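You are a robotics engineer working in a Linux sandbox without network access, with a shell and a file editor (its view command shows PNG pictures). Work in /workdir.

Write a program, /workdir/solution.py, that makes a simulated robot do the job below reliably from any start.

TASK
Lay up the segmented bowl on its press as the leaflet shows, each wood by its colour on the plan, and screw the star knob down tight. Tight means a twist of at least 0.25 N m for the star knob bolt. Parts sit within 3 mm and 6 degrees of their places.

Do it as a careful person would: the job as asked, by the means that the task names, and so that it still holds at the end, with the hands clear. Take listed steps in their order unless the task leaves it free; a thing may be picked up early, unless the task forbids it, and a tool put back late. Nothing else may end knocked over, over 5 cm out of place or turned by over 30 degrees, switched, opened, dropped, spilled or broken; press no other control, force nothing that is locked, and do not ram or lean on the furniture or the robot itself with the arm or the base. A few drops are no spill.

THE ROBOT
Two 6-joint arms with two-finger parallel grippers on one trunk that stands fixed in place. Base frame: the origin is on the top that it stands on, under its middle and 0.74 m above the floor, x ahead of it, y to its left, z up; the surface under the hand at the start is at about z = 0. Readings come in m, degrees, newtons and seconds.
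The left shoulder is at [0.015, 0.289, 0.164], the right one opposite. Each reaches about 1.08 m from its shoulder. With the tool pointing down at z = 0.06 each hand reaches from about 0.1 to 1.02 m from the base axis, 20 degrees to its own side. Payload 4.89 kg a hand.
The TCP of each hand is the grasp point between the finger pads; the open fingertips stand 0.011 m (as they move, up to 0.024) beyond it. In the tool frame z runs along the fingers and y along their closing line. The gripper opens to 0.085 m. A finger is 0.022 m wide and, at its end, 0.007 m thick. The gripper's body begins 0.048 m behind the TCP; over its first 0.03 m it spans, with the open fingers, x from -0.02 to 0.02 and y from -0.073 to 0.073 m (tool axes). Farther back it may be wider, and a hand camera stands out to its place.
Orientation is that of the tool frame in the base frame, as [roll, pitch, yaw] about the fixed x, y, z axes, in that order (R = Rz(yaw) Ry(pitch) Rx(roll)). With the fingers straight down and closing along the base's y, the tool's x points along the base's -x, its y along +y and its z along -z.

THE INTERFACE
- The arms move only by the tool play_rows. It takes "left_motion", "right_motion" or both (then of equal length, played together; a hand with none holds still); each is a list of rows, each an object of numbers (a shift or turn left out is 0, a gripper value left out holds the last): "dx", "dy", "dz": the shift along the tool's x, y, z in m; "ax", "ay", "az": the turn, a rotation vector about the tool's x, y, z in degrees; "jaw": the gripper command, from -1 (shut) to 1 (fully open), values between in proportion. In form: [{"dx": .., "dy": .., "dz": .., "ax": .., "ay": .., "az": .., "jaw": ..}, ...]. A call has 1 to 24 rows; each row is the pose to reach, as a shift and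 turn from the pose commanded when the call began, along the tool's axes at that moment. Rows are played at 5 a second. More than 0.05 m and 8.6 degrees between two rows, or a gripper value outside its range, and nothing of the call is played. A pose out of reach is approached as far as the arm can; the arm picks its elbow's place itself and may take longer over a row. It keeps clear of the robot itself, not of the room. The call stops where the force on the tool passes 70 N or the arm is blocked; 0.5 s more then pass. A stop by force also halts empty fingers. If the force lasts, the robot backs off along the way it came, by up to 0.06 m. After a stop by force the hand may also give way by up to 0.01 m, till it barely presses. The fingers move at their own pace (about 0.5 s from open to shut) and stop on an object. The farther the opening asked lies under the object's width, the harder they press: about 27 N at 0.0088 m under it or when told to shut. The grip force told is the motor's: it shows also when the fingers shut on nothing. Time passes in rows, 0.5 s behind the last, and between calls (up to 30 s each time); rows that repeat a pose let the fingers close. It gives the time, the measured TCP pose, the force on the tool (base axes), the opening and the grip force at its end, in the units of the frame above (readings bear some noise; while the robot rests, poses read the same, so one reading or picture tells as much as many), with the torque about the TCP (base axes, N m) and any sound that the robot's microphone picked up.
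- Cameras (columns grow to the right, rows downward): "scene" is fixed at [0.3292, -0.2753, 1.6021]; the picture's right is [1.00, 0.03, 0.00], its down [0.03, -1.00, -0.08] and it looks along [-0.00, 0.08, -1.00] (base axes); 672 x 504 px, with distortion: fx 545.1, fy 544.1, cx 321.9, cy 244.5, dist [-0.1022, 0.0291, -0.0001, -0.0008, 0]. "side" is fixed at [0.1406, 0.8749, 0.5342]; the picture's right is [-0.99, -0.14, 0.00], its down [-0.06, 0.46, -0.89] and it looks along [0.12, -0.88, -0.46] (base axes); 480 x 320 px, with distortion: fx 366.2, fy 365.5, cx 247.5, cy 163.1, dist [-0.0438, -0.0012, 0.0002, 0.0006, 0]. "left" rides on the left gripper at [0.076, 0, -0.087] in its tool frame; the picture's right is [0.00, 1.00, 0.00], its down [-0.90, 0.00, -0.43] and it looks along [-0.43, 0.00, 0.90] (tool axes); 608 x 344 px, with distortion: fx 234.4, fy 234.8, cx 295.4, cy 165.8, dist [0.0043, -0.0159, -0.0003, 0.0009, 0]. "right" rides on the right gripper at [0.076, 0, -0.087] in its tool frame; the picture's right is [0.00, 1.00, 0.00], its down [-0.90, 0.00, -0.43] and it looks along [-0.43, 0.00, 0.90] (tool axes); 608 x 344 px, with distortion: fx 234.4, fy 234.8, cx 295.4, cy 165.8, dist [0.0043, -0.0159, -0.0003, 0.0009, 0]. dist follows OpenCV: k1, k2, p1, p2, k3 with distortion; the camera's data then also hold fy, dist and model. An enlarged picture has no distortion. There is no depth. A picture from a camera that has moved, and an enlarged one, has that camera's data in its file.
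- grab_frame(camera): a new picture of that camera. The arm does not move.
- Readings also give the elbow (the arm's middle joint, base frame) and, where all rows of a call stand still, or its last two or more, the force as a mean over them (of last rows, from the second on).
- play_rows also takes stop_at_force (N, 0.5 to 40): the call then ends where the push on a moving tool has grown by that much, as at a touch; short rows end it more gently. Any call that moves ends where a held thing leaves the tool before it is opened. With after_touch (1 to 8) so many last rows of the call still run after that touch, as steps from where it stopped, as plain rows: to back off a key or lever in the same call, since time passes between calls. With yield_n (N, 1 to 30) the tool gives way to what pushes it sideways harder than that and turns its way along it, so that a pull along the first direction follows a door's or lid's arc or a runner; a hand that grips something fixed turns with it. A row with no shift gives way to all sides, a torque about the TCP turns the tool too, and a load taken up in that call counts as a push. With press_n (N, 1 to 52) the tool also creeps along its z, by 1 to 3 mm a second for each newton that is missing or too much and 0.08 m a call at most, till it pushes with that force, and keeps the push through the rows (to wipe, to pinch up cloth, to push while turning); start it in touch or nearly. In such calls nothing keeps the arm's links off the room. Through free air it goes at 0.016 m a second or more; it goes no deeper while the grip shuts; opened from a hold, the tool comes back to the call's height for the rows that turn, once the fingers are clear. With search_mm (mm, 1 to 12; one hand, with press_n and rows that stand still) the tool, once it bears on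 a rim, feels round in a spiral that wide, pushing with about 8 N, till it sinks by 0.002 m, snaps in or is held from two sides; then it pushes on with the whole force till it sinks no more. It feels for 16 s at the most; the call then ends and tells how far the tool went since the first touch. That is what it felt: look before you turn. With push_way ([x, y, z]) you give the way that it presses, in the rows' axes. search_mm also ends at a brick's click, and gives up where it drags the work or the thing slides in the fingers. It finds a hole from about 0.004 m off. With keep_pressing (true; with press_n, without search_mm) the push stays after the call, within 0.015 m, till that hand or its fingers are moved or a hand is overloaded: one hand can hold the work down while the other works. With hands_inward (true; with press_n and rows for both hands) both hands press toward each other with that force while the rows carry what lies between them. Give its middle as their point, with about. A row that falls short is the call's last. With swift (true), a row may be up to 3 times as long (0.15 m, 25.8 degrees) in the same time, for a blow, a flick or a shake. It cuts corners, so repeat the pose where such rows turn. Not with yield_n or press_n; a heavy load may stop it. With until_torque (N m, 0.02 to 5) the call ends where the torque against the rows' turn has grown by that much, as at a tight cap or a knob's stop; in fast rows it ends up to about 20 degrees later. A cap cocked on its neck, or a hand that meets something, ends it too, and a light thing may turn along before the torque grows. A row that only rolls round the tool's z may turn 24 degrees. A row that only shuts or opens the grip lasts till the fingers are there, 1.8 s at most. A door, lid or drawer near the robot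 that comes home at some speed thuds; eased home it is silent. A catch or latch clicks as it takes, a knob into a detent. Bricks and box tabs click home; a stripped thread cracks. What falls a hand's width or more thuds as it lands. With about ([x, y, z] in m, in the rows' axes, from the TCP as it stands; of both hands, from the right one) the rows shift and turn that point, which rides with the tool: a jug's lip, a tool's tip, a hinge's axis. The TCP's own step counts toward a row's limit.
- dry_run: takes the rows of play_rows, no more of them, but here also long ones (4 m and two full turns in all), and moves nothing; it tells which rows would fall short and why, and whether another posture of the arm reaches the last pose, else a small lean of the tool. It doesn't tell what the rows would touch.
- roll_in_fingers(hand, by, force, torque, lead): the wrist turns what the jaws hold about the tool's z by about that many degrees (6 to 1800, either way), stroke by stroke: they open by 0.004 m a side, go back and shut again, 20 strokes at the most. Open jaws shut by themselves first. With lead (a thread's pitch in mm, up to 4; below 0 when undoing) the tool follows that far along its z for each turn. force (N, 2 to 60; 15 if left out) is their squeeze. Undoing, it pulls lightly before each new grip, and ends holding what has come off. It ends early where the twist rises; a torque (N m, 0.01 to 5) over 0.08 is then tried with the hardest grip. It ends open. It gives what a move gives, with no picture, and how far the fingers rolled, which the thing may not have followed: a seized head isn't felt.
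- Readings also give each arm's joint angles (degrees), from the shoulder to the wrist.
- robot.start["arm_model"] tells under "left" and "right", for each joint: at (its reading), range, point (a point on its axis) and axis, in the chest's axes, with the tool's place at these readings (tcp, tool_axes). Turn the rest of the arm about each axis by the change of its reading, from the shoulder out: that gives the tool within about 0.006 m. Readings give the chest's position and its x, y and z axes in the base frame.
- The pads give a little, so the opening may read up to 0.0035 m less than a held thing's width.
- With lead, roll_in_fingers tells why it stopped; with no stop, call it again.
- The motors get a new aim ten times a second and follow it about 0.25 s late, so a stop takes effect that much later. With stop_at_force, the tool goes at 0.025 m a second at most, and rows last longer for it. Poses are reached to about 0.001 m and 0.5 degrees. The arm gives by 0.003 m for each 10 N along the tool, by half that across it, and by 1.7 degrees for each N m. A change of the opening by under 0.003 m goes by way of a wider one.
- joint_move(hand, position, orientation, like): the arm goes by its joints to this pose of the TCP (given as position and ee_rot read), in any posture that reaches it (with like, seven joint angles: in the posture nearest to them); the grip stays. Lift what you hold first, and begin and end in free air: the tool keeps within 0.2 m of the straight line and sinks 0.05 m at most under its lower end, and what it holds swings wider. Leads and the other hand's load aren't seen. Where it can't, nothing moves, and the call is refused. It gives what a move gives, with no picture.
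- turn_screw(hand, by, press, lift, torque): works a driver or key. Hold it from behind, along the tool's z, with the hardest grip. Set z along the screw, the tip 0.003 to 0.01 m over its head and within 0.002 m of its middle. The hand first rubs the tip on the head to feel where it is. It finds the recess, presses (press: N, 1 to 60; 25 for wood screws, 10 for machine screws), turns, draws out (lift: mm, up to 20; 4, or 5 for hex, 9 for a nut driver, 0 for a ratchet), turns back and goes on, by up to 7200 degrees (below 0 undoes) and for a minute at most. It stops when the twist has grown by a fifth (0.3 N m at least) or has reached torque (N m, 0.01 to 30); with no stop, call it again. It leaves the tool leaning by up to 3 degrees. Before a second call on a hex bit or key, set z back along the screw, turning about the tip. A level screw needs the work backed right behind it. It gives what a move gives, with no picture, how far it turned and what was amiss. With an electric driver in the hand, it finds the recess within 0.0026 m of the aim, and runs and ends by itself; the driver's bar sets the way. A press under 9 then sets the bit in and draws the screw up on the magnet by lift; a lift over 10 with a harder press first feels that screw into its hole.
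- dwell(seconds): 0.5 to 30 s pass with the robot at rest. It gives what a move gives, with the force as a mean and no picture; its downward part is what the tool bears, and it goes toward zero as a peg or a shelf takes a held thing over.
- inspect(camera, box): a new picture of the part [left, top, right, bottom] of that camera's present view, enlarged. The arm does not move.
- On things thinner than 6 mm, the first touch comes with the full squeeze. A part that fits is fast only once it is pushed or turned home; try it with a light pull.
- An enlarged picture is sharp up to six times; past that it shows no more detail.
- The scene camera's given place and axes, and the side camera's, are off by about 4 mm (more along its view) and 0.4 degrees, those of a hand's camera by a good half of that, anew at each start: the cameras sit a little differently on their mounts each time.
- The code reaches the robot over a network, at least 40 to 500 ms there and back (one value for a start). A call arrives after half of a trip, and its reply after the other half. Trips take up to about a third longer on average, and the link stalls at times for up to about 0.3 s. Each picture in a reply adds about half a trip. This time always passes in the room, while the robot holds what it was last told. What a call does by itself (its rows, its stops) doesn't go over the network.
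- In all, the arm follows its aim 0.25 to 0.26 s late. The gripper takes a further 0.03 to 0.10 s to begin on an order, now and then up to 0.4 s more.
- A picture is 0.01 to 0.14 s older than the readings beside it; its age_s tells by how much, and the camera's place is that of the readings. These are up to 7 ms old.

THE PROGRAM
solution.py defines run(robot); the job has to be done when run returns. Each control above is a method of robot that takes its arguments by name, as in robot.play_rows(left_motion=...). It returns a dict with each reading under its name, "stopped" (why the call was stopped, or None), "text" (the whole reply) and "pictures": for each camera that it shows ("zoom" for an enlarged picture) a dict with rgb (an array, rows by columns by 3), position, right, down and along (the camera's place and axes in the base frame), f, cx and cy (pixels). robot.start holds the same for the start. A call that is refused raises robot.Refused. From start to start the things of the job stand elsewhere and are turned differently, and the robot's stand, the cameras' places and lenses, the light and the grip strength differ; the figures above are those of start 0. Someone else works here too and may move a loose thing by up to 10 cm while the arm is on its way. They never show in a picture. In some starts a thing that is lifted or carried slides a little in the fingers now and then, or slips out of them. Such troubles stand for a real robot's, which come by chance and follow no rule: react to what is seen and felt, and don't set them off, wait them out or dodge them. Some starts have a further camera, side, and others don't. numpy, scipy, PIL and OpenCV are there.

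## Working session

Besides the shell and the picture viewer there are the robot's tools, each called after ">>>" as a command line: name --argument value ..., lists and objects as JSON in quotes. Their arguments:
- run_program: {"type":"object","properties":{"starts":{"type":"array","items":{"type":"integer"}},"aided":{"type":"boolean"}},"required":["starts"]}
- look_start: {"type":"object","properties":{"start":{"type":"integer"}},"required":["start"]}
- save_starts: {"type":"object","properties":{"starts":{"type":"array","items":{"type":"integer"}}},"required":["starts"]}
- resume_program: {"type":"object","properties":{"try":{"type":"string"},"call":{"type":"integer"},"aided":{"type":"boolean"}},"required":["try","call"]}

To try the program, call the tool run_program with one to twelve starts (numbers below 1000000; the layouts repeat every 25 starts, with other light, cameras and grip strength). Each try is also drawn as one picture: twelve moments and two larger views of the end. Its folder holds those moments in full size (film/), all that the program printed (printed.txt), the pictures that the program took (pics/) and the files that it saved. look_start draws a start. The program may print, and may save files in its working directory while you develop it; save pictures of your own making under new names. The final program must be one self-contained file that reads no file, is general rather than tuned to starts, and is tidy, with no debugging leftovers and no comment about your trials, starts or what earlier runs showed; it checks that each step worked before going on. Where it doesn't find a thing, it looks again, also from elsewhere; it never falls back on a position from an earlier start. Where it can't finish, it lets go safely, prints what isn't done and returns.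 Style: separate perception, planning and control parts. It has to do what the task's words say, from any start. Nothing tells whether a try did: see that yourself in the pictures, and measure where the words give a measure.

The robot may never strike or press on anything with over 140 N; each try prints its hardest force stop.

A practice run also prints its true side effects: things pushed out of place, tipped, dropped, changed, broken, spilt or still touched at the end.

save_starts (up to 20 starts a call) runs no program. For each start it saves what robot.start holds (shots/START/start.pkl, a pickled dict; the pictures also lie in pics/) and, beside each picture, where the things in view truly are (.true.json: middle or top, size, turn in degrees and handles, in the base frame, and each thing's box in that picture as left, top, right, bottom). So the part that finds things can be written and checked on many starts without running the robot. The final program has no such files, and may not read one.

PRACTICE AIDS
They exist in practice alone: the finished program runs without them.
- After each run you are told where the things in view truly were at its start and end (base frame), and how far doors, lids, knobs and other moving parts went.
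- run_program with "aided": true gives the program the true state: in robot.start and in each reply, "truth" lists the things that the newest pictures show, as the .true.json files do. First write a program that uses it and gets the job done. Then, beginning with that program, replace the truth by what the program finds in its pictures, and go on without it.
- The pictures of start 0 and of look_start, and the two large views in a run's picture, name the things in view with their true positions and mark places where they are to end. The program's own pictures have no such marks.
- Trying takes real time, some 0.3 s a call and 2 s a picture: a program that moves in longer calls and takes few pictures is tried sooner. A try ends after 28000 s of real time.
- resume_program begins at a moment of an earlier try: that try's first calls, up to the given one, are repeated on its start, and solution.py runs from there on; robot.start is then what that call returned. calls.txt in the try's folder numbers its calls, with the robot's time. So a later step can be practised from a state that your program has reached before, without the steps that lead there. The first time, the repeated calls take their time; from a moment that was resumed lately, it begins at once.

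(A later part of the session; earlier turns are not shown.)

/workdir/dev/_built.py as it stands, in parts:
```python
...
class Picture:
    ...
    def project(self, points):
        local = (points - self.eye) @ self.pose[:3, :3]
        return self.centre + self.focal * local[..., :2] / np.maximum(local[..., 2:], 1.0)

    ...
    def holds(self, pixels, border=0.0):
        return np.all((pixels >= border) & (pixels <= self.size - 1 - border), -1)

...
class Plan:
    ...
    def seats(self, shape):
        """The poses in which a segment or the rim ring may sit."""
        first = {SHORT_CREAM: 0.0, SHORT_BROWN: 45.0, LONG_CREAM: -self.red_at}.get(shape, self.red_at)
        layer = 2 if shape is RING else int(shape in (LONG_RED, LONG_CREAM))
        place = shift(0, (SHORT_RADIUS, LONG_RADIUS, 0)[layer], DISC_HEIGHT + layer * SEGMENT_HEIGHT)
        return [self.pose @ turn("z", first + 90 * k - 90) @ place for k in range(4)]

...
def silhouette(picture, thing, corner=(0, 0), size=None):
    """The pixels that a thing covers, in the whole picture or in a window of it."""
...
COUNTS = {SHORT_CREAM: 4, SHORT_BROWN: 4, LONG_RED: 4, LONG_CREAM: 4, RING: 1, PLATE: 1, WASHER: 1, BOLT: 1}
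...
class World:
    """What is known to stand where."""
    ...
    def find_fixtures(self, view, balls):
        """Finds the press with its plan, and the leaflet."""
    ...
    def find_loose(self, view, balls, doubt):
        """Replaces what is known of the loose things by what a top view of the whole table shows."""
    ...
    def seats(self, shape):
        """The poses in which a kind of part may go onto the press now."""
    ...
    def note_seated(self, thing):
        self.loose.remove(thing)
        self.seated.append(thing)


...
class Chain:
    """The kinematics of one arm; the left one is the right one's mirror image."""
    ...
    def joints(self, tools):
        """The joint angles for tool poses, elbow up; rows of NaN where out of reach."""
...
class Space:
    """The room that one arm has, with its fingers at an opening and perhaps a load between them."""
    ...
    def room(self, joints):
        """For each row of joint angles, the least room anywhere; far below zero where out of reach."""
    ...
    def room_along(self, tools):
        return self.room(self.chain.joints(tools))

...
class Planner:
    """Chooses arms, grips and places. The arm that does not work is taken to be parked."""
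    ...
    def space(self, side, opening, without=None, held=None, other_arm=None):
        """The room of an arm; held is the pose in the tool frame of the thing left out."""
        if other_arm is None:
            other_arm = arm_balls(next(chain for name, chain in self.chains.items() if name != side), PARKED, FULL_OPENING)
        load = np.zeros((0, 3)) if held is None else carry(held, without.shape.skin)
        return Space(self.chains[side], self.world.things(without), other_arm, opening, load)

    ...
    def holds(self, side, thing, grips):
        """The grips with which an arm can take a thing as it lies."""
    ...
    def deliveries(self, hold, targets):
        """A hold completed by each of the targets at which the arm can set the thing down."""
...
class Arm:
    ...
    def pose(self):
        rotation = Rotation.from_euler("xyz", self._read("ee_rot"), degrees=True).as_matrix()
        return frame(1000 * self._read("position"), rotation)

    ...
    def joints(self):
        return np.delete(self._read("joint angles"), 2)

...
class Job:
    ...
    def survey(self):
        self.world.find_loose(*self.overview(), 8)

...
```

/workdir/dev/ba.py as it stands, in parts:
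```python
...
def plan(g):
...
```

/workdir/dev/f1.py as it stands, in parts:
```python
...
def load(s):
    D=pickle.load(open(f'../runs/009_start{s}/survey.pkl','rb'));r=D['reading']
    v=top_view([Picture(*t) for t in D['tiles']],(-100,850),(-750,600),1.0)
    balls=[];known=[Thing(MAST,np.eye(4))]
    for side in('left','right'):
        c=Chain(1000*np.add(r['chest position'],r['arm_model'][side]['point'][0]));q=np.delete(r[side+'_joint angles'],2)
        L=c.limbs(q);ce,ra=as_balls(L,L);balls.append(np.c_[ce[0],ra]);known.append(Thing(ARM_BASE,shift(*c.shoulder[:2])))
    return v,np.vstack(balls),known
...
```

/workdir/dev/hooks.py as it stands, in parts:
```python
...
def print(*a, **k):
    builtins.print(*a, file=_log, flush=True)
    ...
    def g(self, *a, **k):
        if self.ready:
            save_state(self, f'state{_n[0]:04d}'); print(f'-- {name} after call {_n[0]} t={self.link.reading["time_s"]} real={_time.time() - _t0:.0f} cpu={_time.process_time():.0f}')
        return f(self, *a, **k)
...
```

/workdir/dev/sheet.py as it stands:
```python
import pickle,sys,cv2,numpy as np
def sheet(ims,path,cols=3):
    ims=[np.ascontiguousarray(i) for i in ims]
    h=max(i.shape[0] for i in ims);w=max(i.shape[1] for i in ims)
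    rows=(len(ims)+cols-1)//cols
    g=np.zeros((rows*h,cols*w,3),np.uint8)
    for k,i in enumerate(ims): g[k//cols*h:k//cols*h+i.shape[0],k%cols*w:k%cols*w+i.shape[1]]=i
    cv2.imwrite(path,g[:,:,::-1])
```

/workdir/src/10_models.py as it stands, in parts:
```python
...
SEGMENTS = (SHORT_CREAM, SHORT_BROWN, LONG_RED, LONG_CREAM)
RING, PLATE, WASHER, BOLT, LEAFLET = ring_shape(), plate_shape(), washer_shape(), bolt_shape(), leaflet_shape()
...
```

```bash
cd /workdir; cat src/50_job.py; cat dev/hooks.py dev/p1.py dev/f1.py dev/S.py dev/res.py dev/build.py
```

```text
# ======================================================================================
# The job
# ======================================================================================

# yaw and tilt of the tool, and its distance from the middle of the plan
CALIBRATION_VIEWS = ((0, 0, 130), (90, 20, 100), (180, 0, 110), (-90, -15, 170), (-150, 20, 150), (45, -20, 100))
GOOD_SUPPORT = 0.6
# how far above its seat each part first engages; the bolt's thread keeps it above its own
ENGAGEMENT = {PLATE: SPIGOT_HEIGHT, WASHER: BOSS_TOP - RECESS_FLOOR, BOLT: SHAFT_LENGTH}
THREAD_TRAVEL, TIGHT_TWIST = 8.0, 0.5
MOST_TROUBLES_IN_A_ROW, MOST_TRANSFERS = 8, 80


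class Job:
    def __init__(self, robot):
        self.link = Link(robot)
        self.arms = {side: Arm(self.link, side) for side in ("left", "right")}
        self.world = World([arm.chain.shoulder for arm in self.arms.values()])
        self.planner = Planner(self.world, {side: arm.chain for side, arm in self.arms.items()})
        self.scene_error = np.eye(4)
        self.working = None
        self.load, self.held = None, None
        self.ready = self.tight = False

    @property
    def arm(self):
        return self.arms[self.working]

    # ---- Getting about

    def go(self, arm, goal, opening=None):
        """Brings an arm through free air to joint angles, or to a tool pose."""
        joints = goal if goal.ndim == 1 else arm.chain.joints(goal)[0]
        if np.isnan(joints).any():
            raise Trouble(f"a pose is out of the {arm.side} arm's reach")
        other = next(other for other in self.arms.values() if other is not arm)
        space = self.planner.space(arm.side, max(arm.opening, opening or 0), self.load, self.held, other.balls)
        arm.travel(space, joints, opening)

    def feel_to(self, tool, force=8.0):
        """Moves the working hand slowly to a pose at which it should meet nothing."""
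        stopped = self.arm.move(tool, stop_at_force=force)
        if stopped or apart(self.arm.pose, tool)[0] > 6:
            raise Trouble(f"the {self.working} hand did not get to its place: {stopped or 'it fell short'}")

    def park(self):
        for arm in self.arms.values():
            if np.abs(arm.joints - PARKED).max() > 4:
                self.go(arm, PARKED)
        self.working = None

    def call_up(self, side):
        """Lets an arm work, with the other one out of its way."""
        if self.working != side:
            self.park()
        self.working = side

    # ---- Looking

    def overview(self):
        """A top view of the whole table from the scene camera, and the robot's balls."""
        self.park()
        tiles = [tile.placed(self.scene_error @ tile.pose) for tile in self.link.tiles("scene", 3)]
        return top_view(tiles, (-100, 850), (-750, 600), 1.0), np.vstack([arm.balls for arm in self.arms.values()])

    def calibrate(self, plan):
        """Measures the plan with the working hand's camera, and with it how that camera is mounted."""
        arm, views = self.arm, []
        middle = plan.pose[:3, 3] + PLAN_HEIGHT * UP
        tools = np.array([frame(middle) @ turn("z", yaw) @ turn("y", tilt) @ DOWN @ shift(z=-distance)
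                          for yaw, tilt, distance in CALIBRATION_VIEWS])
        tools = tools[self.planner.space(arm.side, arm.opening).room_along(tools) > TRAVEL_MARGIN]
        for tool in tools[np.argsort(arm.chain.joints(tools)[:, 5])]:
            self.go(arm, tool)
            views.append(arm.look(circle(middle, PRESS_RADIUS, 16)[:, :3], 20))
        things = self.world.things()
        plan = fit_plan(plan, views, things, np.zeros(6), (18, 10, 5))[0]
        plan, error, support = fit_plan(plan, views, things, (4, 4, 4, 0.5, 0.5, 0.5), (7, 4, 2, 1))
        if len(views) < 3 or support < GOOD_SUPPORT:
            raise Trouble(f"the {arm.side} camera does not make out the plan")
        arm.camera_error = arm.camera_error @ error
        return plan

    def get_ready(self):
        """Finds everything, and makes the three cameras agree on where the press is."""
        view, balls = self.overview()
        self.world.find_fixtures(view, balls)
        self.world.find_loose(view, balls, 18)
        plans = []
        for side in ("right", "left"):
            self.call_up(side)
            plans.append(self.calibrate(self.world.plan))
        pose = plans[0].pose @ from_twist(to_twist(inverse(plans[0].pose) @ plans[1].pose) / 2)
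        correction = pose @ inverse(self.world.plan.pose)
        self.scene_error, view = correction @ self.scene_error, view.placed(correction @ view.pose)
        self.world.find_fixtures(view, balls)
        self.world.plan.pose = pose
        self.world.find_loose(view, balls, 8)
        self.ready = True

    def survey(self):
        self.world.find_loose(*self.overview(), 8)

    def measure(self, thing, doubt, level=True):
        """Brings the pose of a thing that rests up to date, from where the hand is."""
        view = self.arm.look(carry(thing.pose, thing.shape.corners), doubt + 6)
        fitted, support = at_rest(thing, [view], self.world.near(thing), doubt, level)
        if support < GOOD_SUPPORT:
            raise Trouble(f"the {thing.shape.name} is not where it was")
        thing.pose = fitted.pose

    def measure_load(self):
        """Brings the pose of the thing in the hand up to date."""
        thing, tool = self.load, self.arm.pose
        thing.pose = tool @ self.held
        view = self.arm.look(carry(thing.pose, thing.shape.corners), 12)
        fitted, support = in_hand(thing, [view], self.world.near(thing), tool)
        if support < GOOD_SUPPORT:
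            raise Trouble(f"the {thing.shape.name} is not seen in the hand")
        thing.pose, self.held = fitted.pose, inverse(tool) @ fitted.pose

    # ---- Handling

    def pick(self, transfer):
        arm, thing, grip = self.arm, transfer.thing, transfer.grip
        self.go(arm, thing.pose @ grip.tool @ shift(z=-HOVER), transfer.opening)
        for back, doubt in ((32.0, 6.0), (0.0, 1.5)):
            self.measure(thing, doubt)
            tool = thing.pose @ grip.tool
            self.feel_to(tool @ shift(z=-back))
            arm.settle(tool @ shift(z=-back), 0.8, 2)
        arm.set_opening(0)
        if not -5.5 < arm.opening - grip.width < 4:
            arm.set_opening(transfer.opening)
            raise Trouble(f"the fingers did not close on the {thing.shape.name}")
        self.load, self.held = thing, inverse(grip.tool)
        lifted = shift(z=10) @ tool
        stopped = arm.play([lifted, *straight(lifted, shift(z=10) @ tool @ shift(z=10 - HOVER), 30, ROW_SWING)])
        if stopped:
            raise Trouble(f"lifting the {thing.shape.name}: {stopped}")

    def release(self):
        """Lets go of the load where it is and draws the hand back."""
        arm, thing = self.arm, self.load
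        thing.pose = arm.pose @ self.held
        arm.set_opening(arm.opening + 11)
        self.load = self.held = None
        arm.move(arm.pose @ shift(z=-HOVER))

    def tool_for(self, pose):
        return pose @ inverse(self.held)

    def set_down(self, target):
        """Sets the load down on the table."""
        self.go(self.arm, self.tool_for(shift(z=45) @ target))
        self.measure_load()
        self.arm.move(self.tool_for(shift(z=-4) @ target), stop_at_force=4)
        self.release()

    def line_up(self, seat, height):
        """Brings the load from its waiting height to one just above its seat; wedges come in from outside."""
        if self.load.shape in SEGMENTS:
            self.feel_to(self.tool_for(seat @ shift(0, 3, 35)))
            self.feel_to(self.tool_for(seat @ shift(0, 3, height + 1)))
        self.feel_to(self.tool_for(seat @ shift(z=height)))

    def lower(self, seat, search):
        """Lowers the load onto its seat; returns whether it got there."""
        arm, shape = self.arm, self.load.shape
        slack = THREAD_TRAVEL + 1.5 if shape is BOLT else 1.6

        def height():
            return (arm.pose @ self.held)[2, 3] - seat[2, 3]

        if shape is BOLT:
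            through_plate = seat @ shift(z=SHAFT_LENGTH - WASHER_HEIGHT - RECESS_FLOOR - 5)
            seat = frame((*self.world.plan.pose[:2, 3], seat[2, 3]), seat[:3, :3])
            ways = [through_plate, seat @ shift(z=25), seat @ shift(z=-2)]
        else:
            ways = [seat @ shift(z=-2.5)]
        for pose in ways:
            stopped = arm.move(self.tool_for(pose), 12, stop_at_force=10)
            if stopped and "force" not in stopped:
                raise Trouble(f"lowering the {shape.name}: {stopped}")
            if stopped and height() > slack:
                arm.push_down(15, **({"search_mm": 3} if search else {}))
        print("lowered", to_twist(inverse(seat) @ arm.pose @ self.held), arm.force) #DEV
        return height() < slack

    def seat(self, seat):
        """Fits the load onto the press and checks that it sits there."""
        thing, shape = self.load, self.load.shape
        self.go(self.arm, self.tool_for(shift(z=waiting_height(shape)) @ seat))
        self.measure_load()
        if shape not in (*SEGMENTS, RING):
            seat = seat @ turn("z", to_twist(inverse(seat) @ thing.pose)[5])
        entry = ENGAGEMENT.get(shape, DOWEL_HEIGHT) + 3
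        self.line_up(seat, entry)
        for attempt in range(3):
            self.measure_load()
            self.arm.settle(self.tool_for(seat @ shift(z=entry)), 0.5)
            if self.lower(seat, attempt > 0):
                break
            self.arm.move(shift(z=entry + seat[2, 3] - (self.arm.pose @ self.held)[2, 3]) @ self.arm.pose, 12)
        else:
            self.arm.move(shift(z=waiting_height(shape) - entry) @ self.arm.pose, 12)
            raise Trouble(f"the {shape.name} does not go onto its seat")
        self.release()
        if shape is not BOLT:
            self.measure(thing, 3.0, level=False)
            print("SEATED", to_twist(inverse(seat) @ thing.pose)) #DEV
            distance, angle = apart(thing.pose, seat)
            if distance > 2.8 or angle > 4:
                raise Trouble(f"the {shape.name} does not sit in its place")
        self.world.note_seated(thing)

    def transfer_next(self, shape):
        if not any(thing.shape is shape for thing in self.world.loose):
            raise Trouble(f"no {shape.name} is in sight")
        transfer, final = self.planner.next_transfer(shape, self.working)
        print("==", transfer.thing.shape.name, transfer.side, final, transfer.thing.pose[:3, 3], transfer.gap, round(transfer.cost, 1), round(lean(transfer.thing.pose @ transfer.grip.tool @ DOWN)), transfer.grip.width) #DEV
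        self.call_up(transfer.side)
        self.planner.failed.append((transfer.side, transfer.thing.pose @ transfer.grip.tool))
        self.pick(transfer)
        if final:
            self.seat(transfer.target)
        else:
            self.set_down(transfer.target)
        self.planner.failed.pop()

    # ---- The star knob

    def over_knob(self, height):
        """The working hand's pose, set upright on the press's axis with the TCP at a height."""
        return flat(*self.world.plan.pose[:2, 3], height, bearing(-self.arm.pose[:3, 0])) @ DOWN

    def feel_knob(self):
        """Touches the knob with shut fingers; returns how far its collar stands above the washer."""
        down_top = self.world.on_press(WASHER).pose[2, 3] + WASHER_HEIGHT + KNOB_TOP
        above = self.over_knob(down_top + 50)
        self.feel_to(above)
        self.arm.set_opening(0)
        self.arm.move(self.over_knob(down_top + fingertip(0) - 6), stop_at_force=4)
        gap = self.arm.pose[2, 3] - fingertip(0) - down_top
        self.arm.move(above)
        return gap, down_top

    def twist_tight(self):
        """Turns on in small steps until the twist, which chatters, is high enough on average."""
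        twists = []
        while len(twists) < 30 and self.arm.joints[5] < JOINT_HIGH[5]:
            self.arm.roll(2, 2)
            twists.append(self.arm.torque[2])
            if len(twists) >= 5 and np.mean(twists[-5:]) > TIGHT_TWIST:
                print("twists", np.array(twists)) #DEV
                return True
        print("twists not", np.array(twists)) #DEV
        return False

    def tighten(self):
        self.call_up(self.working or "right")
        arm, bolt = self.arm, self.world.on_press(BOLT)
        tools = np.array([flat(*bolt.pose[:2, 3], bolt.pose[2, 3] + 100, yaw) @ DOWN for yaw in range(0, 360, 15)])
        self.go(arm, tools[np.nanargmin(np.abs(arm.chain.joints(tools)[:, 5]))])
        gap, down_top = self.feel_knob()
        print("knob gap", gap) #DEV
        if not -3 < gap < THREAD_TRAVEL + 6:
            raise Trouble("the star knob is not where it should stand")
        width, turned = 2 * KNOB_RADIUS, 0.0
        arm.set_opening(width + 12)
        for _ in range(12):
            arm.roll(-150 - arm.joints[5], 23.5)
            grip = self.over_knob(down_top + max(0.0, gap - THREAD_PITCH * turned / 360) - 15 + fingertip(width))
            self.feel_to(grip)
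            arm.settle(grip, 0.5)
            arm.close_gently(width)
            if not width - 6 < arm.opening < width + 4:
                raise Trouble("the fingers did not close on the star knob")
            start = arm.joints[5]
            resists = arm.roll(120, 8, until_torque=0.2) or arm.roll(120, 8, until_torque=0.2)
            tight = resists and self.twist_tight()
            turned += arm.joints[5] - start
            arm.set_opening(width + 12)
            if tight:
                break
        gap = self.feel_knob()[0]
        print("turned", turned, "knob gap", gap) #DEV
        if not tight or gap > 2.5:
            raise Trouble(f"the star knob is not down tight; its collar stands {gap:.1f} mm above the washer")
        self.tight = True

    # ---- The whole

    def recover(self):
        """Frees the working hand after a trouble and looks at the table again."""
        if self.working:
            arm = self.arm
            if self.load and arm.opening > 4:
                hold = Transfer(arm.side, self.load, Grip(inverse(self.held), arm.opening, 0.0, False), 5.0, 0.0)
                self.load.pose = arm.pose @ self.held
                options = self.planner.onto_table([hold], self.load.shape.rests)
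                if options:
                    self.set_down(options[0].target)
            self.load = self.held = None
            arm.move(arm.pose @ shift(z=-40), stop_at_force=15)
        if self.ready:
            self.survey()

    def next_step(self):
        """What is to be done next, in the leaflet's order; None when all is done."""
        if not self.ready:
            return self.get_ready
        for shape, count in COUNTS.items():
            if self.world.count(shape) < count:
                return lambda: self.transfer_next(shape)
        return None if self.tight else self.tighten

    def carry_out(self):
        troubles = 0
        for _ in range(MOST_TRANSFERS):
            step = self.next_step()
            if step is None or troubles > MOST_TROUBLES_IN_A_ROW:
                break
            try:
                if troubles:
                    self.recover()
                step()
                troubles = 0
            except Trouble as trouble:
                print(f"trouble: {trouble}")
                troubles += 1
        self.park()
        print("done" if self.tight else "not done")


def run(robot):
    Job(robot).carry_out()
import pickle, time as _time, builtins, traceback
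np.set_printoptions(suppress=True, precision=2, linewidth=200)
_log = open('log.txt', 'w')
_n = [0]
def print(*a, **k):
    builtins.print(*a, file=_log, flush=True)
_call = Link.call
def _logged(self, control, **a):
    _n[0] += 1
    r = _call(self, control, **a)
    if control not in ('inspect',):
        extra = {k: v for k, v in a.items() if 'motion' not in k}
        rows = [len(v) for k, v in a.items() if 'motion' in k]
        if r.get('stopped') or control != 'play_rows' or any('sound' in k or 'hear' in k for k in r) or 'press_n' in a:
            print(f'   [{_n[0]} t={r.get("time_s")}] {control} {rows} {extra} ->', ' | '.join(l for l in r['text'].split('\n') if not l.startswith(('time_s','left_','right_','chest')) and 'joints allow' not in l)[:420].replace('the force on the tool changed by as much as was asked; the commanded pose now lies on the row\'s line, as far along as the tool got','FORCE'))
    return r
Link.call = _logged
_refine = refine
_fits = [0]
def refine(thing, views, spread, reaches, others=(), axes=None):
    out, support = _refine(thing, views, spread, reaches, others, axes)
    _fits[0] += 1
    print(f'   fit{_fits[0]} call{_n[0]} {thing.shape.name} sup {support:.2f} moved', to_twist(inverse(thing.pose) @ out.pose), 'at', out.pose[:3, 3])
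    pic, balls = views[0]
    im = pic.rgb.copy()
    for t, col in ((thing, (0, 120, 255)), (out, (255, 0, 255))):
        P = carry(t.pose, outline(t, pic.eye)[:, :3])
        for u in pic.project(P[in_sight(P, pic.eye, [t, *others], balls)]):
            if abs(u).max() < 4000: cv2.circle(im, tuple(np.round(u * 8).astype(int)), 8 if t is out else 4, col, -1, cv2.LINE_AA, 3)
    cv2.imwrite(f'fit{_fits[0]:03d}.jpg', im[..., ::-1])
    pickle.dump(dict(shape=thing.shape.name, pose=thing.pose, out=out.pose, views=[((cv2.imencode('.png', p.rgb)[1], p.pose, p.focal, p.centre), b) for p, b in views], spread=spread, reaches=reaches, axes=axes,
                     others=[(o.shape.name, o.pose) for o in others]), open(f'fit{_fits[0]:03d}.pkl', 'wb'))
    return out, support
_fit_plan = fit_plan
def fit_plan(plan, views, *a):
    r = _fit_plan(plan, views, *a)
    print('   plan', len(views), to_twist(r[0].pose), r[0].red_at, 'cam', to_twist(r[1]), round(r[2], 2))
    return r
def save_state(job, name):
    w = job.world
    pickle.dump(dict(cam={s: a.camera_error for s, a in job.arms.items()}, scene=job.scene_error, plan=(w.plan.pose, w.plan.red_at), working=job.working, n=_n[0],
                     start={k: (v if k != 'pictures' else {c: {**p, 'rgb': np.asarray(p['rgb']).shape} for c, p in v.items()}) for k, v in job.link.robot.start.items() if k in ('pictures', 'arm_model', 'chest position')},
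                     load=job.load and w.loose.index(job.load), held=job.held,
                     **{k: [(t.shape.name, t.pose) for t in getattr(w, k)] for k in ('fixtures', 'loose', 'seated')}), open(name + '.pkl', 'wb'))
SHAPES = {s.name: s for s in (*COUNTS, HOLDER, LEAFLET, PRESS, UNSEEN, MAST, ROOM, ARM_BASE)}
def load_state(robot, blob):
    import base64
    d = pickle.loads(base64.b64decode(blob))
    st = d['start']
    for p in st['pictures'].values(): p['rgb'] = np.zeros(p['rgb'], np.uint8)
    class R:
        start = {**robot.start, **st}
        def __getattr__(self, k): return getattr(robot, k)
    job = Job(R()); w = job.world
    _n[0] = d['n']
    job.link.call('dwell', seconds=0.5)
    w.plan = Plan(*d['plan'])
    for s, a in job.arms.items(): a.camera_error = d['cam'][s]
    job.scene_error, job.working, job.ready = d['scene'], d['working'], True
    for k in ('fixtures', 'loose', 'seated'): setattr(w, k, [Thing(SHAPES[n], p) for n, p in d[k]])
    if d['held'] is not None: job.load, job.held = w.loose[d['load']], d['held']
    return job
def _wrap(name):
    f = getattr(Job, name)
    def g(self, *a, **k):
        if self.ready:
            save_state(self, f'state{_n[0]:04d}'); print(f'-- {name} after call {_n[0]} t={self.link.reading["time_s"]} real={_time.time() - _t0:.0f} cpu={_time.process_time():.0f}')
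        return f(self, *a, **k)
    setattr(Job, name, g)
_t0 = _time.time()
for _name in ('transfer_next', 'recover', 'tighten'): _wrap(_name)
_find_loose = World.find_loose
def _fl(self, view, balls, doubt):
    _find_loose(self, view, balls, doubt)
    print('   survey', _n[0], 'missing', [s.name for s in self.missing()], 'low', [(t.shape.name, round(getattr(t, 'score', 1), 2)) for t in self.loose if getattr(t, 'score', 1) < 0.6])
    im = view.rgb.copy()
    for o in self.loose + self.fixtures:
        cv2.drawContours(im, cv2.findContours(silhouette(view, o).astype(np.uint8), cv2.RETR_LIST, cv2.CHAIN_APPROX_NONE)[0], -1, (255, 0, 255), 1)
    cv2.imwrite(f'survey{_n[0]:04d}.jpg', im[..., ::-1])
    pickle.dump(((cv2.imencode('.png', view.rgb)[1], view.pose, view.focal, view.centre), balls), open(f'survey{_n[0]:04d}.pkl', 'wb'))
World.find_loose = _fl
_run = run
def run(robot):
    try: _run(robot)
    except Exception:
        print(traceback.format_exc()); raise
    finally:
        print('END real', round(_time.time() - _t0), 'cpu', round(_time.process_time()))
# offline: plan the whole job on the saved surveys
from S import *
import sys,f1
for s in map(int,sys.argv[1:]):
    v,balls,known=f1.load(s);t0=time.time()
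    sh=[k.pose[:3,3]+(0,0,164) for k in known[1:]]
    w=World(sh);w.find_fixtures(v,balls);w.find_loose(v,balls,14)
    P=Planner(w,{'left':Chain(sh[0]),'right':Chain(sh[1])});side='left';out=[]
    for shape,n in COUNTS.items():
        while w.count(shape)<n and len(out)<30:
            try: tr,final=P.next_transfer(shape,side)
            except Trouble as e: out.append(str(e));break
            side=tr.side;out.append(f"{side[0]}{tr.cost:.0f}"+('' if final else f"[{tr.thing.shape.name} {tr.thing.pose[:2,3].round()} w{tr.grip.width:.0f} t{lean(tr.thing.pose@tr.grip.tool@DOWN):.0f}]"))
            tr.thing.pose=tr.target
            if final:w.note_seated(tr.thing)
    print(s,round(time.time()-t0),[x.name for x in w.missing()],' '.join(out),flush=True)
from S import *
import sys
def load(s):
    D=pickle.load(open(f'../runs/009_start{s}/survey.pkl','rb'));r=D['reading']
    v=top_view([Picture(*t) for t in D['tiles']],(-100,850),(-750,600),1.0)
    balls=[];known=[Thing(MAST,np.eye(4))]
    for side in('left','right'):
        c=Chain(1000*np.add(r['chest position'],r['arm_model'][side]['point'][0]));q=np.delete(r[side+'_joint angles'],2)
        L=c.limbs(q);ce,ra=as_balls(L,L);balls.append(np.c_[ce[0],ra]);known.append(Thing(ARM_BASE,shift(*c.shoulder[:2])))
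    return v,np.vstack(balls),known
if __name__=='__main__':
  ims=[]
  for s in map(int,sys.argv[1:]):
    v,balls,known=load(s);t=time.time()
    F=Finder(v,balls,known,14);out=[]
    for shapes,n in (((PRESS,),1),((LEAFLET,),1),((PLATE,),1),((RING,),1),((VASE,),1),((SHORT_BROWN,),4),((LONG_RED,),4),((SHORT_CREAM,LONG_CREAM),8),((BOLT,),1),((WASHER,),1)):
        out+=F.find(shapes,n,0.1)
    print(s,round(time.time()-t,1),len(out),' '.join(f"{''.join(w[0] for w in o.shape.name.split())}{o.score:.2f}" for o in out))
    T=[t for t in json.load(open(f'../shots/{s}/pics/000_scene.true.json'))['things'] if 'segment' in t['name']]
    E=[]
    for t in T:
        c=[o for o in out if o.shape.name==t['name']]
        o=min(c,key=lambda o:length(o.pose[:2,3]-np.array(t['centre'][:2])*1000))
        E.append([*(o.pose[:2,3]-np.array(t['centre'][:2])*1000),(bearing(o.pose[:3,0])-t['yaw']+180)%360-180])
    E=np.array(E);print('    ',len(E),np.median(E,0),np.abs(E-np.median(E,0)).max(0))
    im=v.rgb.copy()
    for o in out+known:
        cs,_=cv2.findContours(silhouette(v,o).astype(np.uint8),cv2.RETR_LIST,cv2.CHAIN_APPROX_NONE);cv2.drawContours(im,cs,-1,(255,0,255),1)
    if s==11: cv2.imwrite('b.png',im[100:700,100:900,::-1])
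    c=v.project(carry([o for o in out if o.shape is BOLT][0].pose,(0,0,-30))).astype(int)
    lab=np.zeros_like(im)
    for k,col in dict(table=(0,90,90),grey=(150,150,150),cream=(255,255,200),tan=(230,160,60),brown=(90,50,20),red=(255,0,0)).items(): lab[F.colours[k]]=col
    ims+=[cv2.getRectSubPix(i,(190,190),tuple(map(float,c))) for i in(im,lab)]
  sheet(ims,'a.png',8)
import build
open('/workdir/dev/_built.py','w').write(build.source())
from _built import *
import pickle,json,time,glob
from sheet import sheet
np.set_printoptions(suppress=True,precision=2,linewidth=170)
# python res.py RUN STATE main.py : builds a solution that resumes from a saved state
import sys,glob,base64,pickle,build
d=glob.glob(f'/workdir/runs/{sys.argv[1]}*')[0]
b=open(f'{d}/{sys.argv[2]}.pkl','rb').read()
open('/workdir/solution.py','w').write(build.source(['/workdir/dev/hooks.py',sys.argv[3]])+f'\nBLOB={base64.b64encode(b)!r}\n')
compile(open('/workdir/solution.py').read(),'s','exec')
print(d.split('/')[-1],'call',pickle.loads(b)['n'])
import glob,sys
def source(extra=None,upto='99'):
    s=''.join(open(f).read() for f in sorted(glob.glob('/workdir/src/[0-9]*.py')) if f.split('/')[-1][:2]<=upto)
    if not extra and __name__=='__main__': s=''.join(l for l in s.splitlines(True) if '#DEV' not in l)
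    for e in (extra or []): s+='\n\n'+open(e).read()
    return s
if __name__=='__main__':
    open('/workdir/solution.py','w').write(source(sys.argv[1:]))
```

```bash
cd /workdir/dev; cat > p2.py <<'E'
from S import *
import sys,f1
def world(s):
    v,balls,known=f1.load(s)
    sh=[k.pose[:3,3]+(0,0,164) for k in known[1:]]
    w=World(sh);w.find_fixtures(v,balls);w.find_loose(v,balls,14)
    return w,Planner(w,{'left':Chain(sh[0]),'right':Chain(sh[1])}),v
if __name__=='__main__':
  for s in map(int,sys.argv[1:]):
    w,P,v=world(s)
    for shape,n in list(COUNTS.items())[:5]:
        for t in [t for t in w.loose if t.shape is shape]:
            t.pose=w.seats(shape)[0];w.note_seated(t)
    pl=[t for t in w.loose if t.shape is PLATE][0]
    print(s,'plate',pl.pose[:3,3],'press',w.plan.pose[:3,3],[(t.shape.name,t.pose[:2,3].round()) for t in w.loose+w.fixtures])
    for side in P.chains:
        H=P.holds(side,pl,PLATE.grips)
        tools=np.array([pl.pose@g.tool for g in PLATE.grips])
        print(side,len(H),P.space(side,50,pl).room_along(tools).round(), [len(P.deliveries(h,w.seats(PLATE))) for h in H[:5]])
E
python p2.py 3 7 5 19
```

```text
3 plate [ 281.91 -488.9     0.  ] press [334.72 -95.35   0.  ] [('pressure plate', array([ 282., -489.])), ('bolt holder', array([ 278., -299.])), ('star knob bolt', array([ 397., -284.])), ('washer', array([111.,  75.])), ('press', array([335., -95.])), ('leaflet', array([580., 105.]))]
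left 0 [-99. -99. -99. -99. -99. -99. -99. -99. -99. -99. -99. -99. -99. -99. -99. -99. -99. -99. -99. -99. -99. -99. -99. -99.] []
right 0 [  0.   0.   0.   0.   0.   0.   0.   0.   0.   0.   0.   0.   0.   0.   0.   0. -99.  -2.   0.  -0.   0.   0.   0.   0.] []
7 plate [ 246.98 -545.49    0.  ] press [ 338.11 -103.08    0.  ] [('pressure plate', array([ 247., -545.])), ('bolt holder', array([ 281., -311.])), ('star knob bolt', array([ 195., -230.])), ('washer', array([  89., -102.])), ('press', array([ 338., -103.])), ('leaflet', array([578., 118.]))]
left 0 [-99. -99. -99. -99. -99. -99. -99. -99. -99. -99. -99. -99. -99. -99. -99. -99. -99. -99. -99. -99. -99. -99. -99. -99.] []
right 0 [-99. -99. -99. -99. -99. -99. -99. -99. -99. -99. -99. -99. -99. -99. -99. -99. -99. -99. -99. -99. -99. -99. -99. -99.] []
5 plate [ 249.36 -480.86    0.  ] press [374.18 -51.64   0.  ] [('pressure plate', array([ 249., -481.])), ('bolt holder', array([ 317., -255.])), ('star knob bolt', array([ 275., -243.])), ('washer', array([ 159., -256.])), ('press', array([374., -52.])), ('leaflet', array([614., 144.]))]
left 0 [-99. -99. -99. -99. -99. -99. -99. -99. -99. -99. -99. -99. -99. -99. -99. -99. -99. -99. -99. -99. -99. -99. -99. -99.] []
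right 0 [-99. -99. -99. -99. -99. -99. -99. -99. -99. -99. -99. -99. -99. -99. -99. -99. -99. -99. -99. -99. -99. -99. -99. -99.] []
19 plate [ 261.24 -473.62    0.  ] press [371.47 -51.61   0.  ] [('pressure plate', array([ 261., -474.])), ('bolt holder', array([ 315., -255.])), ('star knob bolt', array([145., -52.])), ('washer', array([ 181., -209.])), ('press', array([371., -52.])), ('leaflet', array([615.,  98.]))]
left 0 [-99. -99. -99. -99. -99. -99. -99. -99. -99. -99. -99. -99. -99. -99. -99. -99. -99. -99. -99. -99. -99. -99. -99. -99.] []
right 0 [-99. -99. -99. -99. -99. -99. -99. -99. -99. -99. -99. -99. -99. -99. -99. -99. -99. -99. -99. -99. -99. -99. -99. -99.] []
```

```bash
cd /workdir/dev; cat > p3.py <<'E'
from p2 import *
import _built as B
w,P,v=world(7)
pl=[t for t in w.loose if t.shape is PLATE][0]
ch=P.chains['right'];print(ch.shoulder)
tools=np.array([pl.pose@g.tool for g in PLATE.grips])
print(tools[0],ch.joints(tools))
D=pickle.load(open(f'../runs/009_start7/survey.pkl','rb'));print(D['reading']['arm_model']['right'])
sp=P.space('right',50,pl)
J=ch.joints(tools)
print(sp.room(J))
for t in sp.things:
    sp2=Space(ch,[t],sp.other_arm,50);print(t.shape.name,sp2.room(J)[:6])
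E
python p3.py
```

```text
[  60.  -420.1  164. ]
[[  -1.      0.03    0.    246.98]
 [   0.03    1.     -0.   -545.49]
 [  -0.      0.     -1.     39.43]
 [   0.      0.      0.      1.  ]] [[nan nan nan nan nan nan]
 [nan nan nan nan nan nan]
 [nan nan nan nan nan nan]
 [nan nan nan nan nan nan]
 [nan nan nan nan nan nan]
 [nan nan nan nan nan nan]
 [nan nan nan nan nan nan]
 [nan nan nan nan nan nan]
 [nan nan nan nan nan nan]
 [nan nan nan nan nan nan]
 [nan nan nan nan nan nan]
 [nan nan nan nan nan nan]
 [nan nan nan nan nan nan]
 [nan nan nan nan nan nan]
 [nan nan nan nan nan nan]
 [nan nan nan nan nan nan]
 [nan nan nan nan nan nan]
 [nan nan nan nan nan nan]
 [nan nan nan nan nan nan]
 [nan nan nan nan nan nan]
 [nan nan nan nan nan nan]
 [nan nan nan nan nan nan]
 [nan nan nan nan nan nan]
 [nan nan nan nan nan nan]]
{'at': [-0.64, 16.88, 0.0, 80.29, 97.17, 90.01, -0.62], 'range': [[-170.0, 170.0], [-95.0, 112.0], [0.0, 0.0], [2.0, 164.0], [-66.0, 273.0], [-170.0, 170.0], [-175.0, 175.0]], 'point': [[0.06, -0.42, 0.0], [0.0615, -0.282, 0.0], [0.0615, -0.282, 0.0], [0.1834, -0.4144, 0.4067], [0.5724, -0.4187, 0.3578], [0.5738, -0.2917, 0.3578], [0.6738, -0.2928, 0.2578]], 'axis': [[0.0, 0.0, 1.0], [0.0111, 0.9999, 0.0], [0.0, 0.0, 0.0], [0.0111, 0.9999, 0.0], [-0.0111, -0.9999, 0.0], [-0.9999, 0.0111, 0.0], [0.0, -0.0001, -1.0]], 'slides': [False, False, False, False, False, False, False], 'tcp': [0.6738, -0.2928, 0.1158], 'tool_axes': [[-1.0, 0.0002, 0.0], [0.0002, 1.0, -0.0001], [0.0, -0.0001, -1.0]]}
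[-99. -99. -99. -99. -99. -99. -99. -99. -99. -99. -99. -99. -99. -99. -99. -99. -99. -99. -99. -99. -99. -99. -99. -99.]
wall and next benches [-99. -99. -99. -99. -99. -99.]
mast [-99. -99. -99. -99. -99. -99.]
arm base [-99. -99. -99. -99. -99. -99.]
arm base [-99. -99. -99. -99. -99. -99.]
press [-99. -99. -99. -99. -99. -99.]
leaflet [-99. -99. -99. -99. -99. -99.]
rim ring [-99. -99. -99. -99. -99. -99.]
bolt holder [-99. -99. -99. -99. -99. -99.]
short brown segment [-99. -99. -99. -99. -99. -99.]
short brown segment [-99. -99. -99. -99. -99. -99.]
short brown segment [-99. -99. -99. -99. -99. -99.]
short brown segment [-99. -99. -99. -99. -99. -99.]
long red segment [-99. -99. -99. -99. -99. -99.]
long red segment [-99. -99. -99. -99. -99. -99.]
long red segment [-99. -99. -99. -99. -99. -99.]
long red segment [-99. -99. -99. -99. -99. -99.]
long cream segment [-99. -99. -99. -99. -99. -99.]
long cream segment [-99. -99. -99. -99. -99. -99.]
long cream segment [-99. -99. -99. -99. -99. -99.]
long cream segment [-99. -99. -99. -99. -99. -99.]
short cream segment [-99. -99. -99. -99. -99. -99.]
short cream segment [-99. -99. -99. -99. -99. -99.]
short cream segment [-99. -99. -99. -99. -99. -99.]
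short cream segment [-99. -99. -99. -99. -99. -99.]
star knob bolt [-99. -99. -99. -99. -99. -99.]
washer [-99. -99. -99. -99. -99. -99.]
```

```bash
cd /workdir/dev; cat > p3.py <<'E'
from p2 import *
ims=[]
for s in (15,5,11,4):
    w,P,v=world(s)
    im=v.rgb.copy()
    for o in w.loose+w.fixtures+w.robot:
        cs,_=cv2.findContours(silhouette(v,o).astype(np.uint8),cv2.RETR_LIST,cv2.CHAIN_APPROX_NONE);cv2.drawContours(im,cs,-1,(255,0,255),1)
    b=[t for t in w.loose if t.shape is BOLT][0]
    print(s,[(t.shape.name,t.pose[:2,3].round(),round(t.score,2)) for t in w.loose if t.shape not in SEGMENTS], b.pose[:3,2], [r.pose[:2,3] for r in w.robot])
    c=v.project(b.centre)
    if s in (15,5): ims.append(cv2.resize(cv2.getRectSubPix(im,(300,300),tuple(map(float,c))),(600,600)))
    else: ims.append(cv2.resize(im[:750,50:800],(600,600),interpolation=cv2.INTER_AREA))
sheet(ims,'a.png',2)
E
python p3.py; cat sheet.py
```

```text
import pickle,sys,cv2,numpy as np
def sheet(ims,path,cols=3):
    ims=[np.ascontiguousarray(i) for i in ims]
    h=max(i.shape[0] for i in ims);w=max(i.shape[1] for i in ims)
    rows=(len(ims)+cols-1)//cols
    g=np.zeros((rows*h,cols*w,3),np.uint8)
    for k,i in enumerate(ims): g[k//cols*h:k//cols*h+i.shape[0],k%cols*w:k%cols*w+i.shape[1]]=i
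    cv2.imwrite(path,g[:,:,::-1])Traceback (most recent call last):
  File "/workdir/dev/p3.py", line 9, in <module>
    print(s,[(t.shape.name,t.pose[:2,3].round(),round(t.score,2)) for t in w.loose if t.shape not in SEGMENTS], b.pose[:3,2], [r.pose[:2,3] for r in w.robot])
                                                      ^^^^^^^
AttributeError: 'Thing' object has no attribute 'score'
```

View /workdir/dev/a.png

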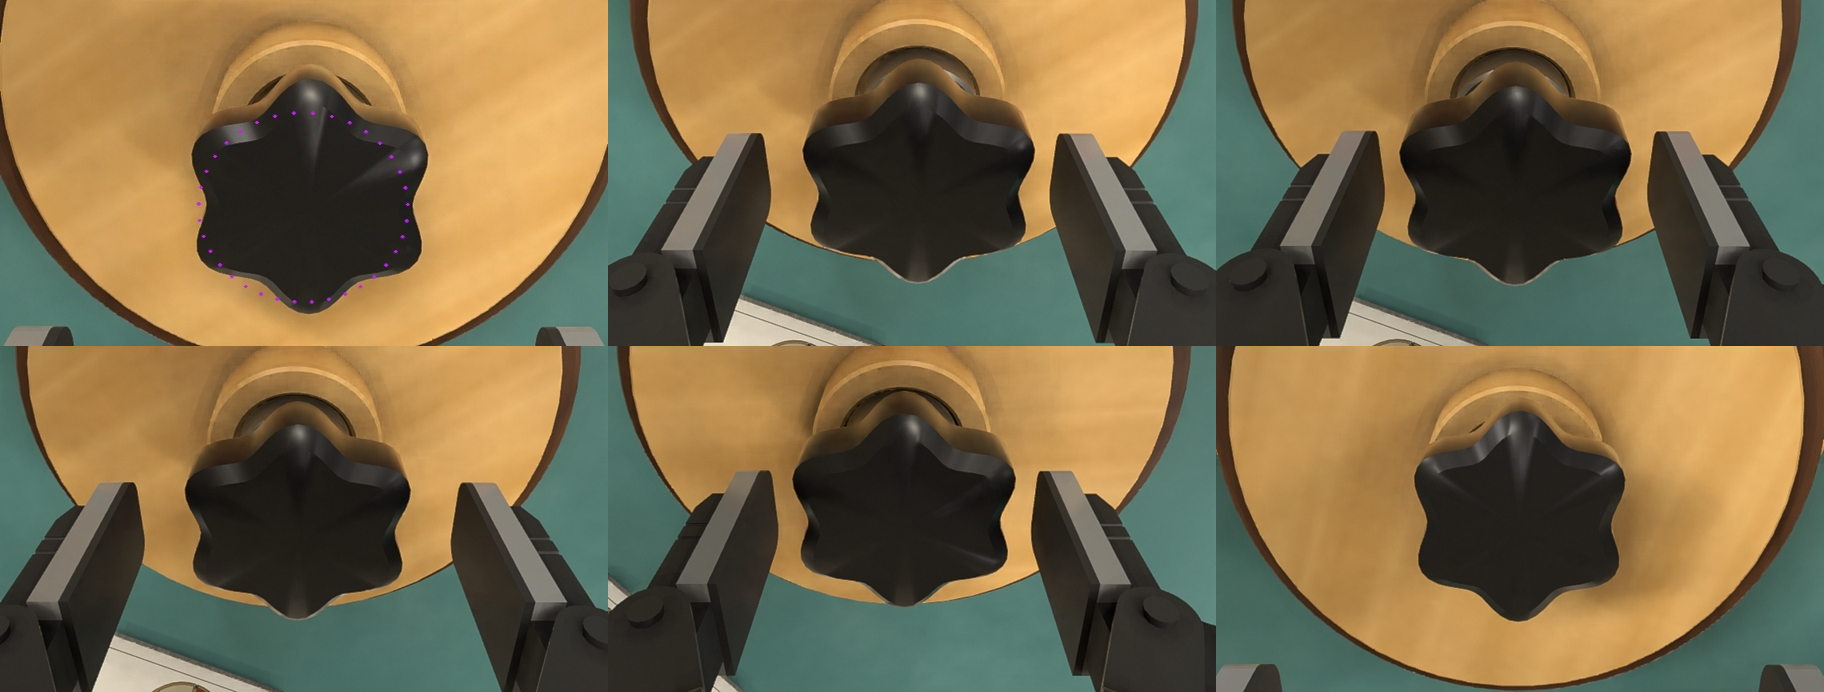

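```bash
cd /workdir/dev; sed -i "s/round(t.score,2)/round(getattr(t,'score',1),2)/" p3.py; python p3.py
```

```text
15 [('pressure plate', array([ 273., -631.]), 0.81), ('rim ring', array([ 571., -372.]), 1), ('bolt holder', array([ 251., -337.]), 0.74), ('star knob bolt', array([ 231., -282.]), 0.74), ('washer', array([ 188., -487.]), 0.8)] [0.85 0.49 0.17] [array([0., 0.]), array([ 60. , 419.9]), array([  60. , -420.1])]
5 [('pressure plate', array([ 249., -481.]), 0.98), ('rim ring', array([ 530., -310.]), 1), ('bolt holder', array([ 317., -255.]), 0.72), ('star knob bolt', array([ 275., -243.]), 0.54), ('washer', array([ 159., -256.]), 0.8)] [-0.71 -0.69  0.17] [array([0., 0.]), array([ 60. , 420.1]), array([  60. , -419.9])]
11 [('pressure plate', array([ 230., -342.]), 0.97), ('rim ring', array([ 584., -217.]), 1), ('bolt holder', array([ 323., -155.]), 0.73), ('star knob bolt', array([174., -30.]), 0.68), ('washer', array([ 163., -136.]), 0.81)] [-0.1  -0.98  0.17] [array([0., 0.]), array([ 60.1, 420. ]), array([  60.1, -420. ])]
4 [('pressure plate', array([ 261., -455.]), 0.97), ('rim ring', array([ 644., -283.]), 1), ('bolt holder', array([ 331., -243.]), 0.71), ('star knob bolt', array([ 227., -128.]), 0.56), ('washer', array([195., -52.]), 0.88)] [-0.98  0.1   0.17] [array([0., 0.]), array([ 59.9, 420. ]), array([  59.9, -420. ])]
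```

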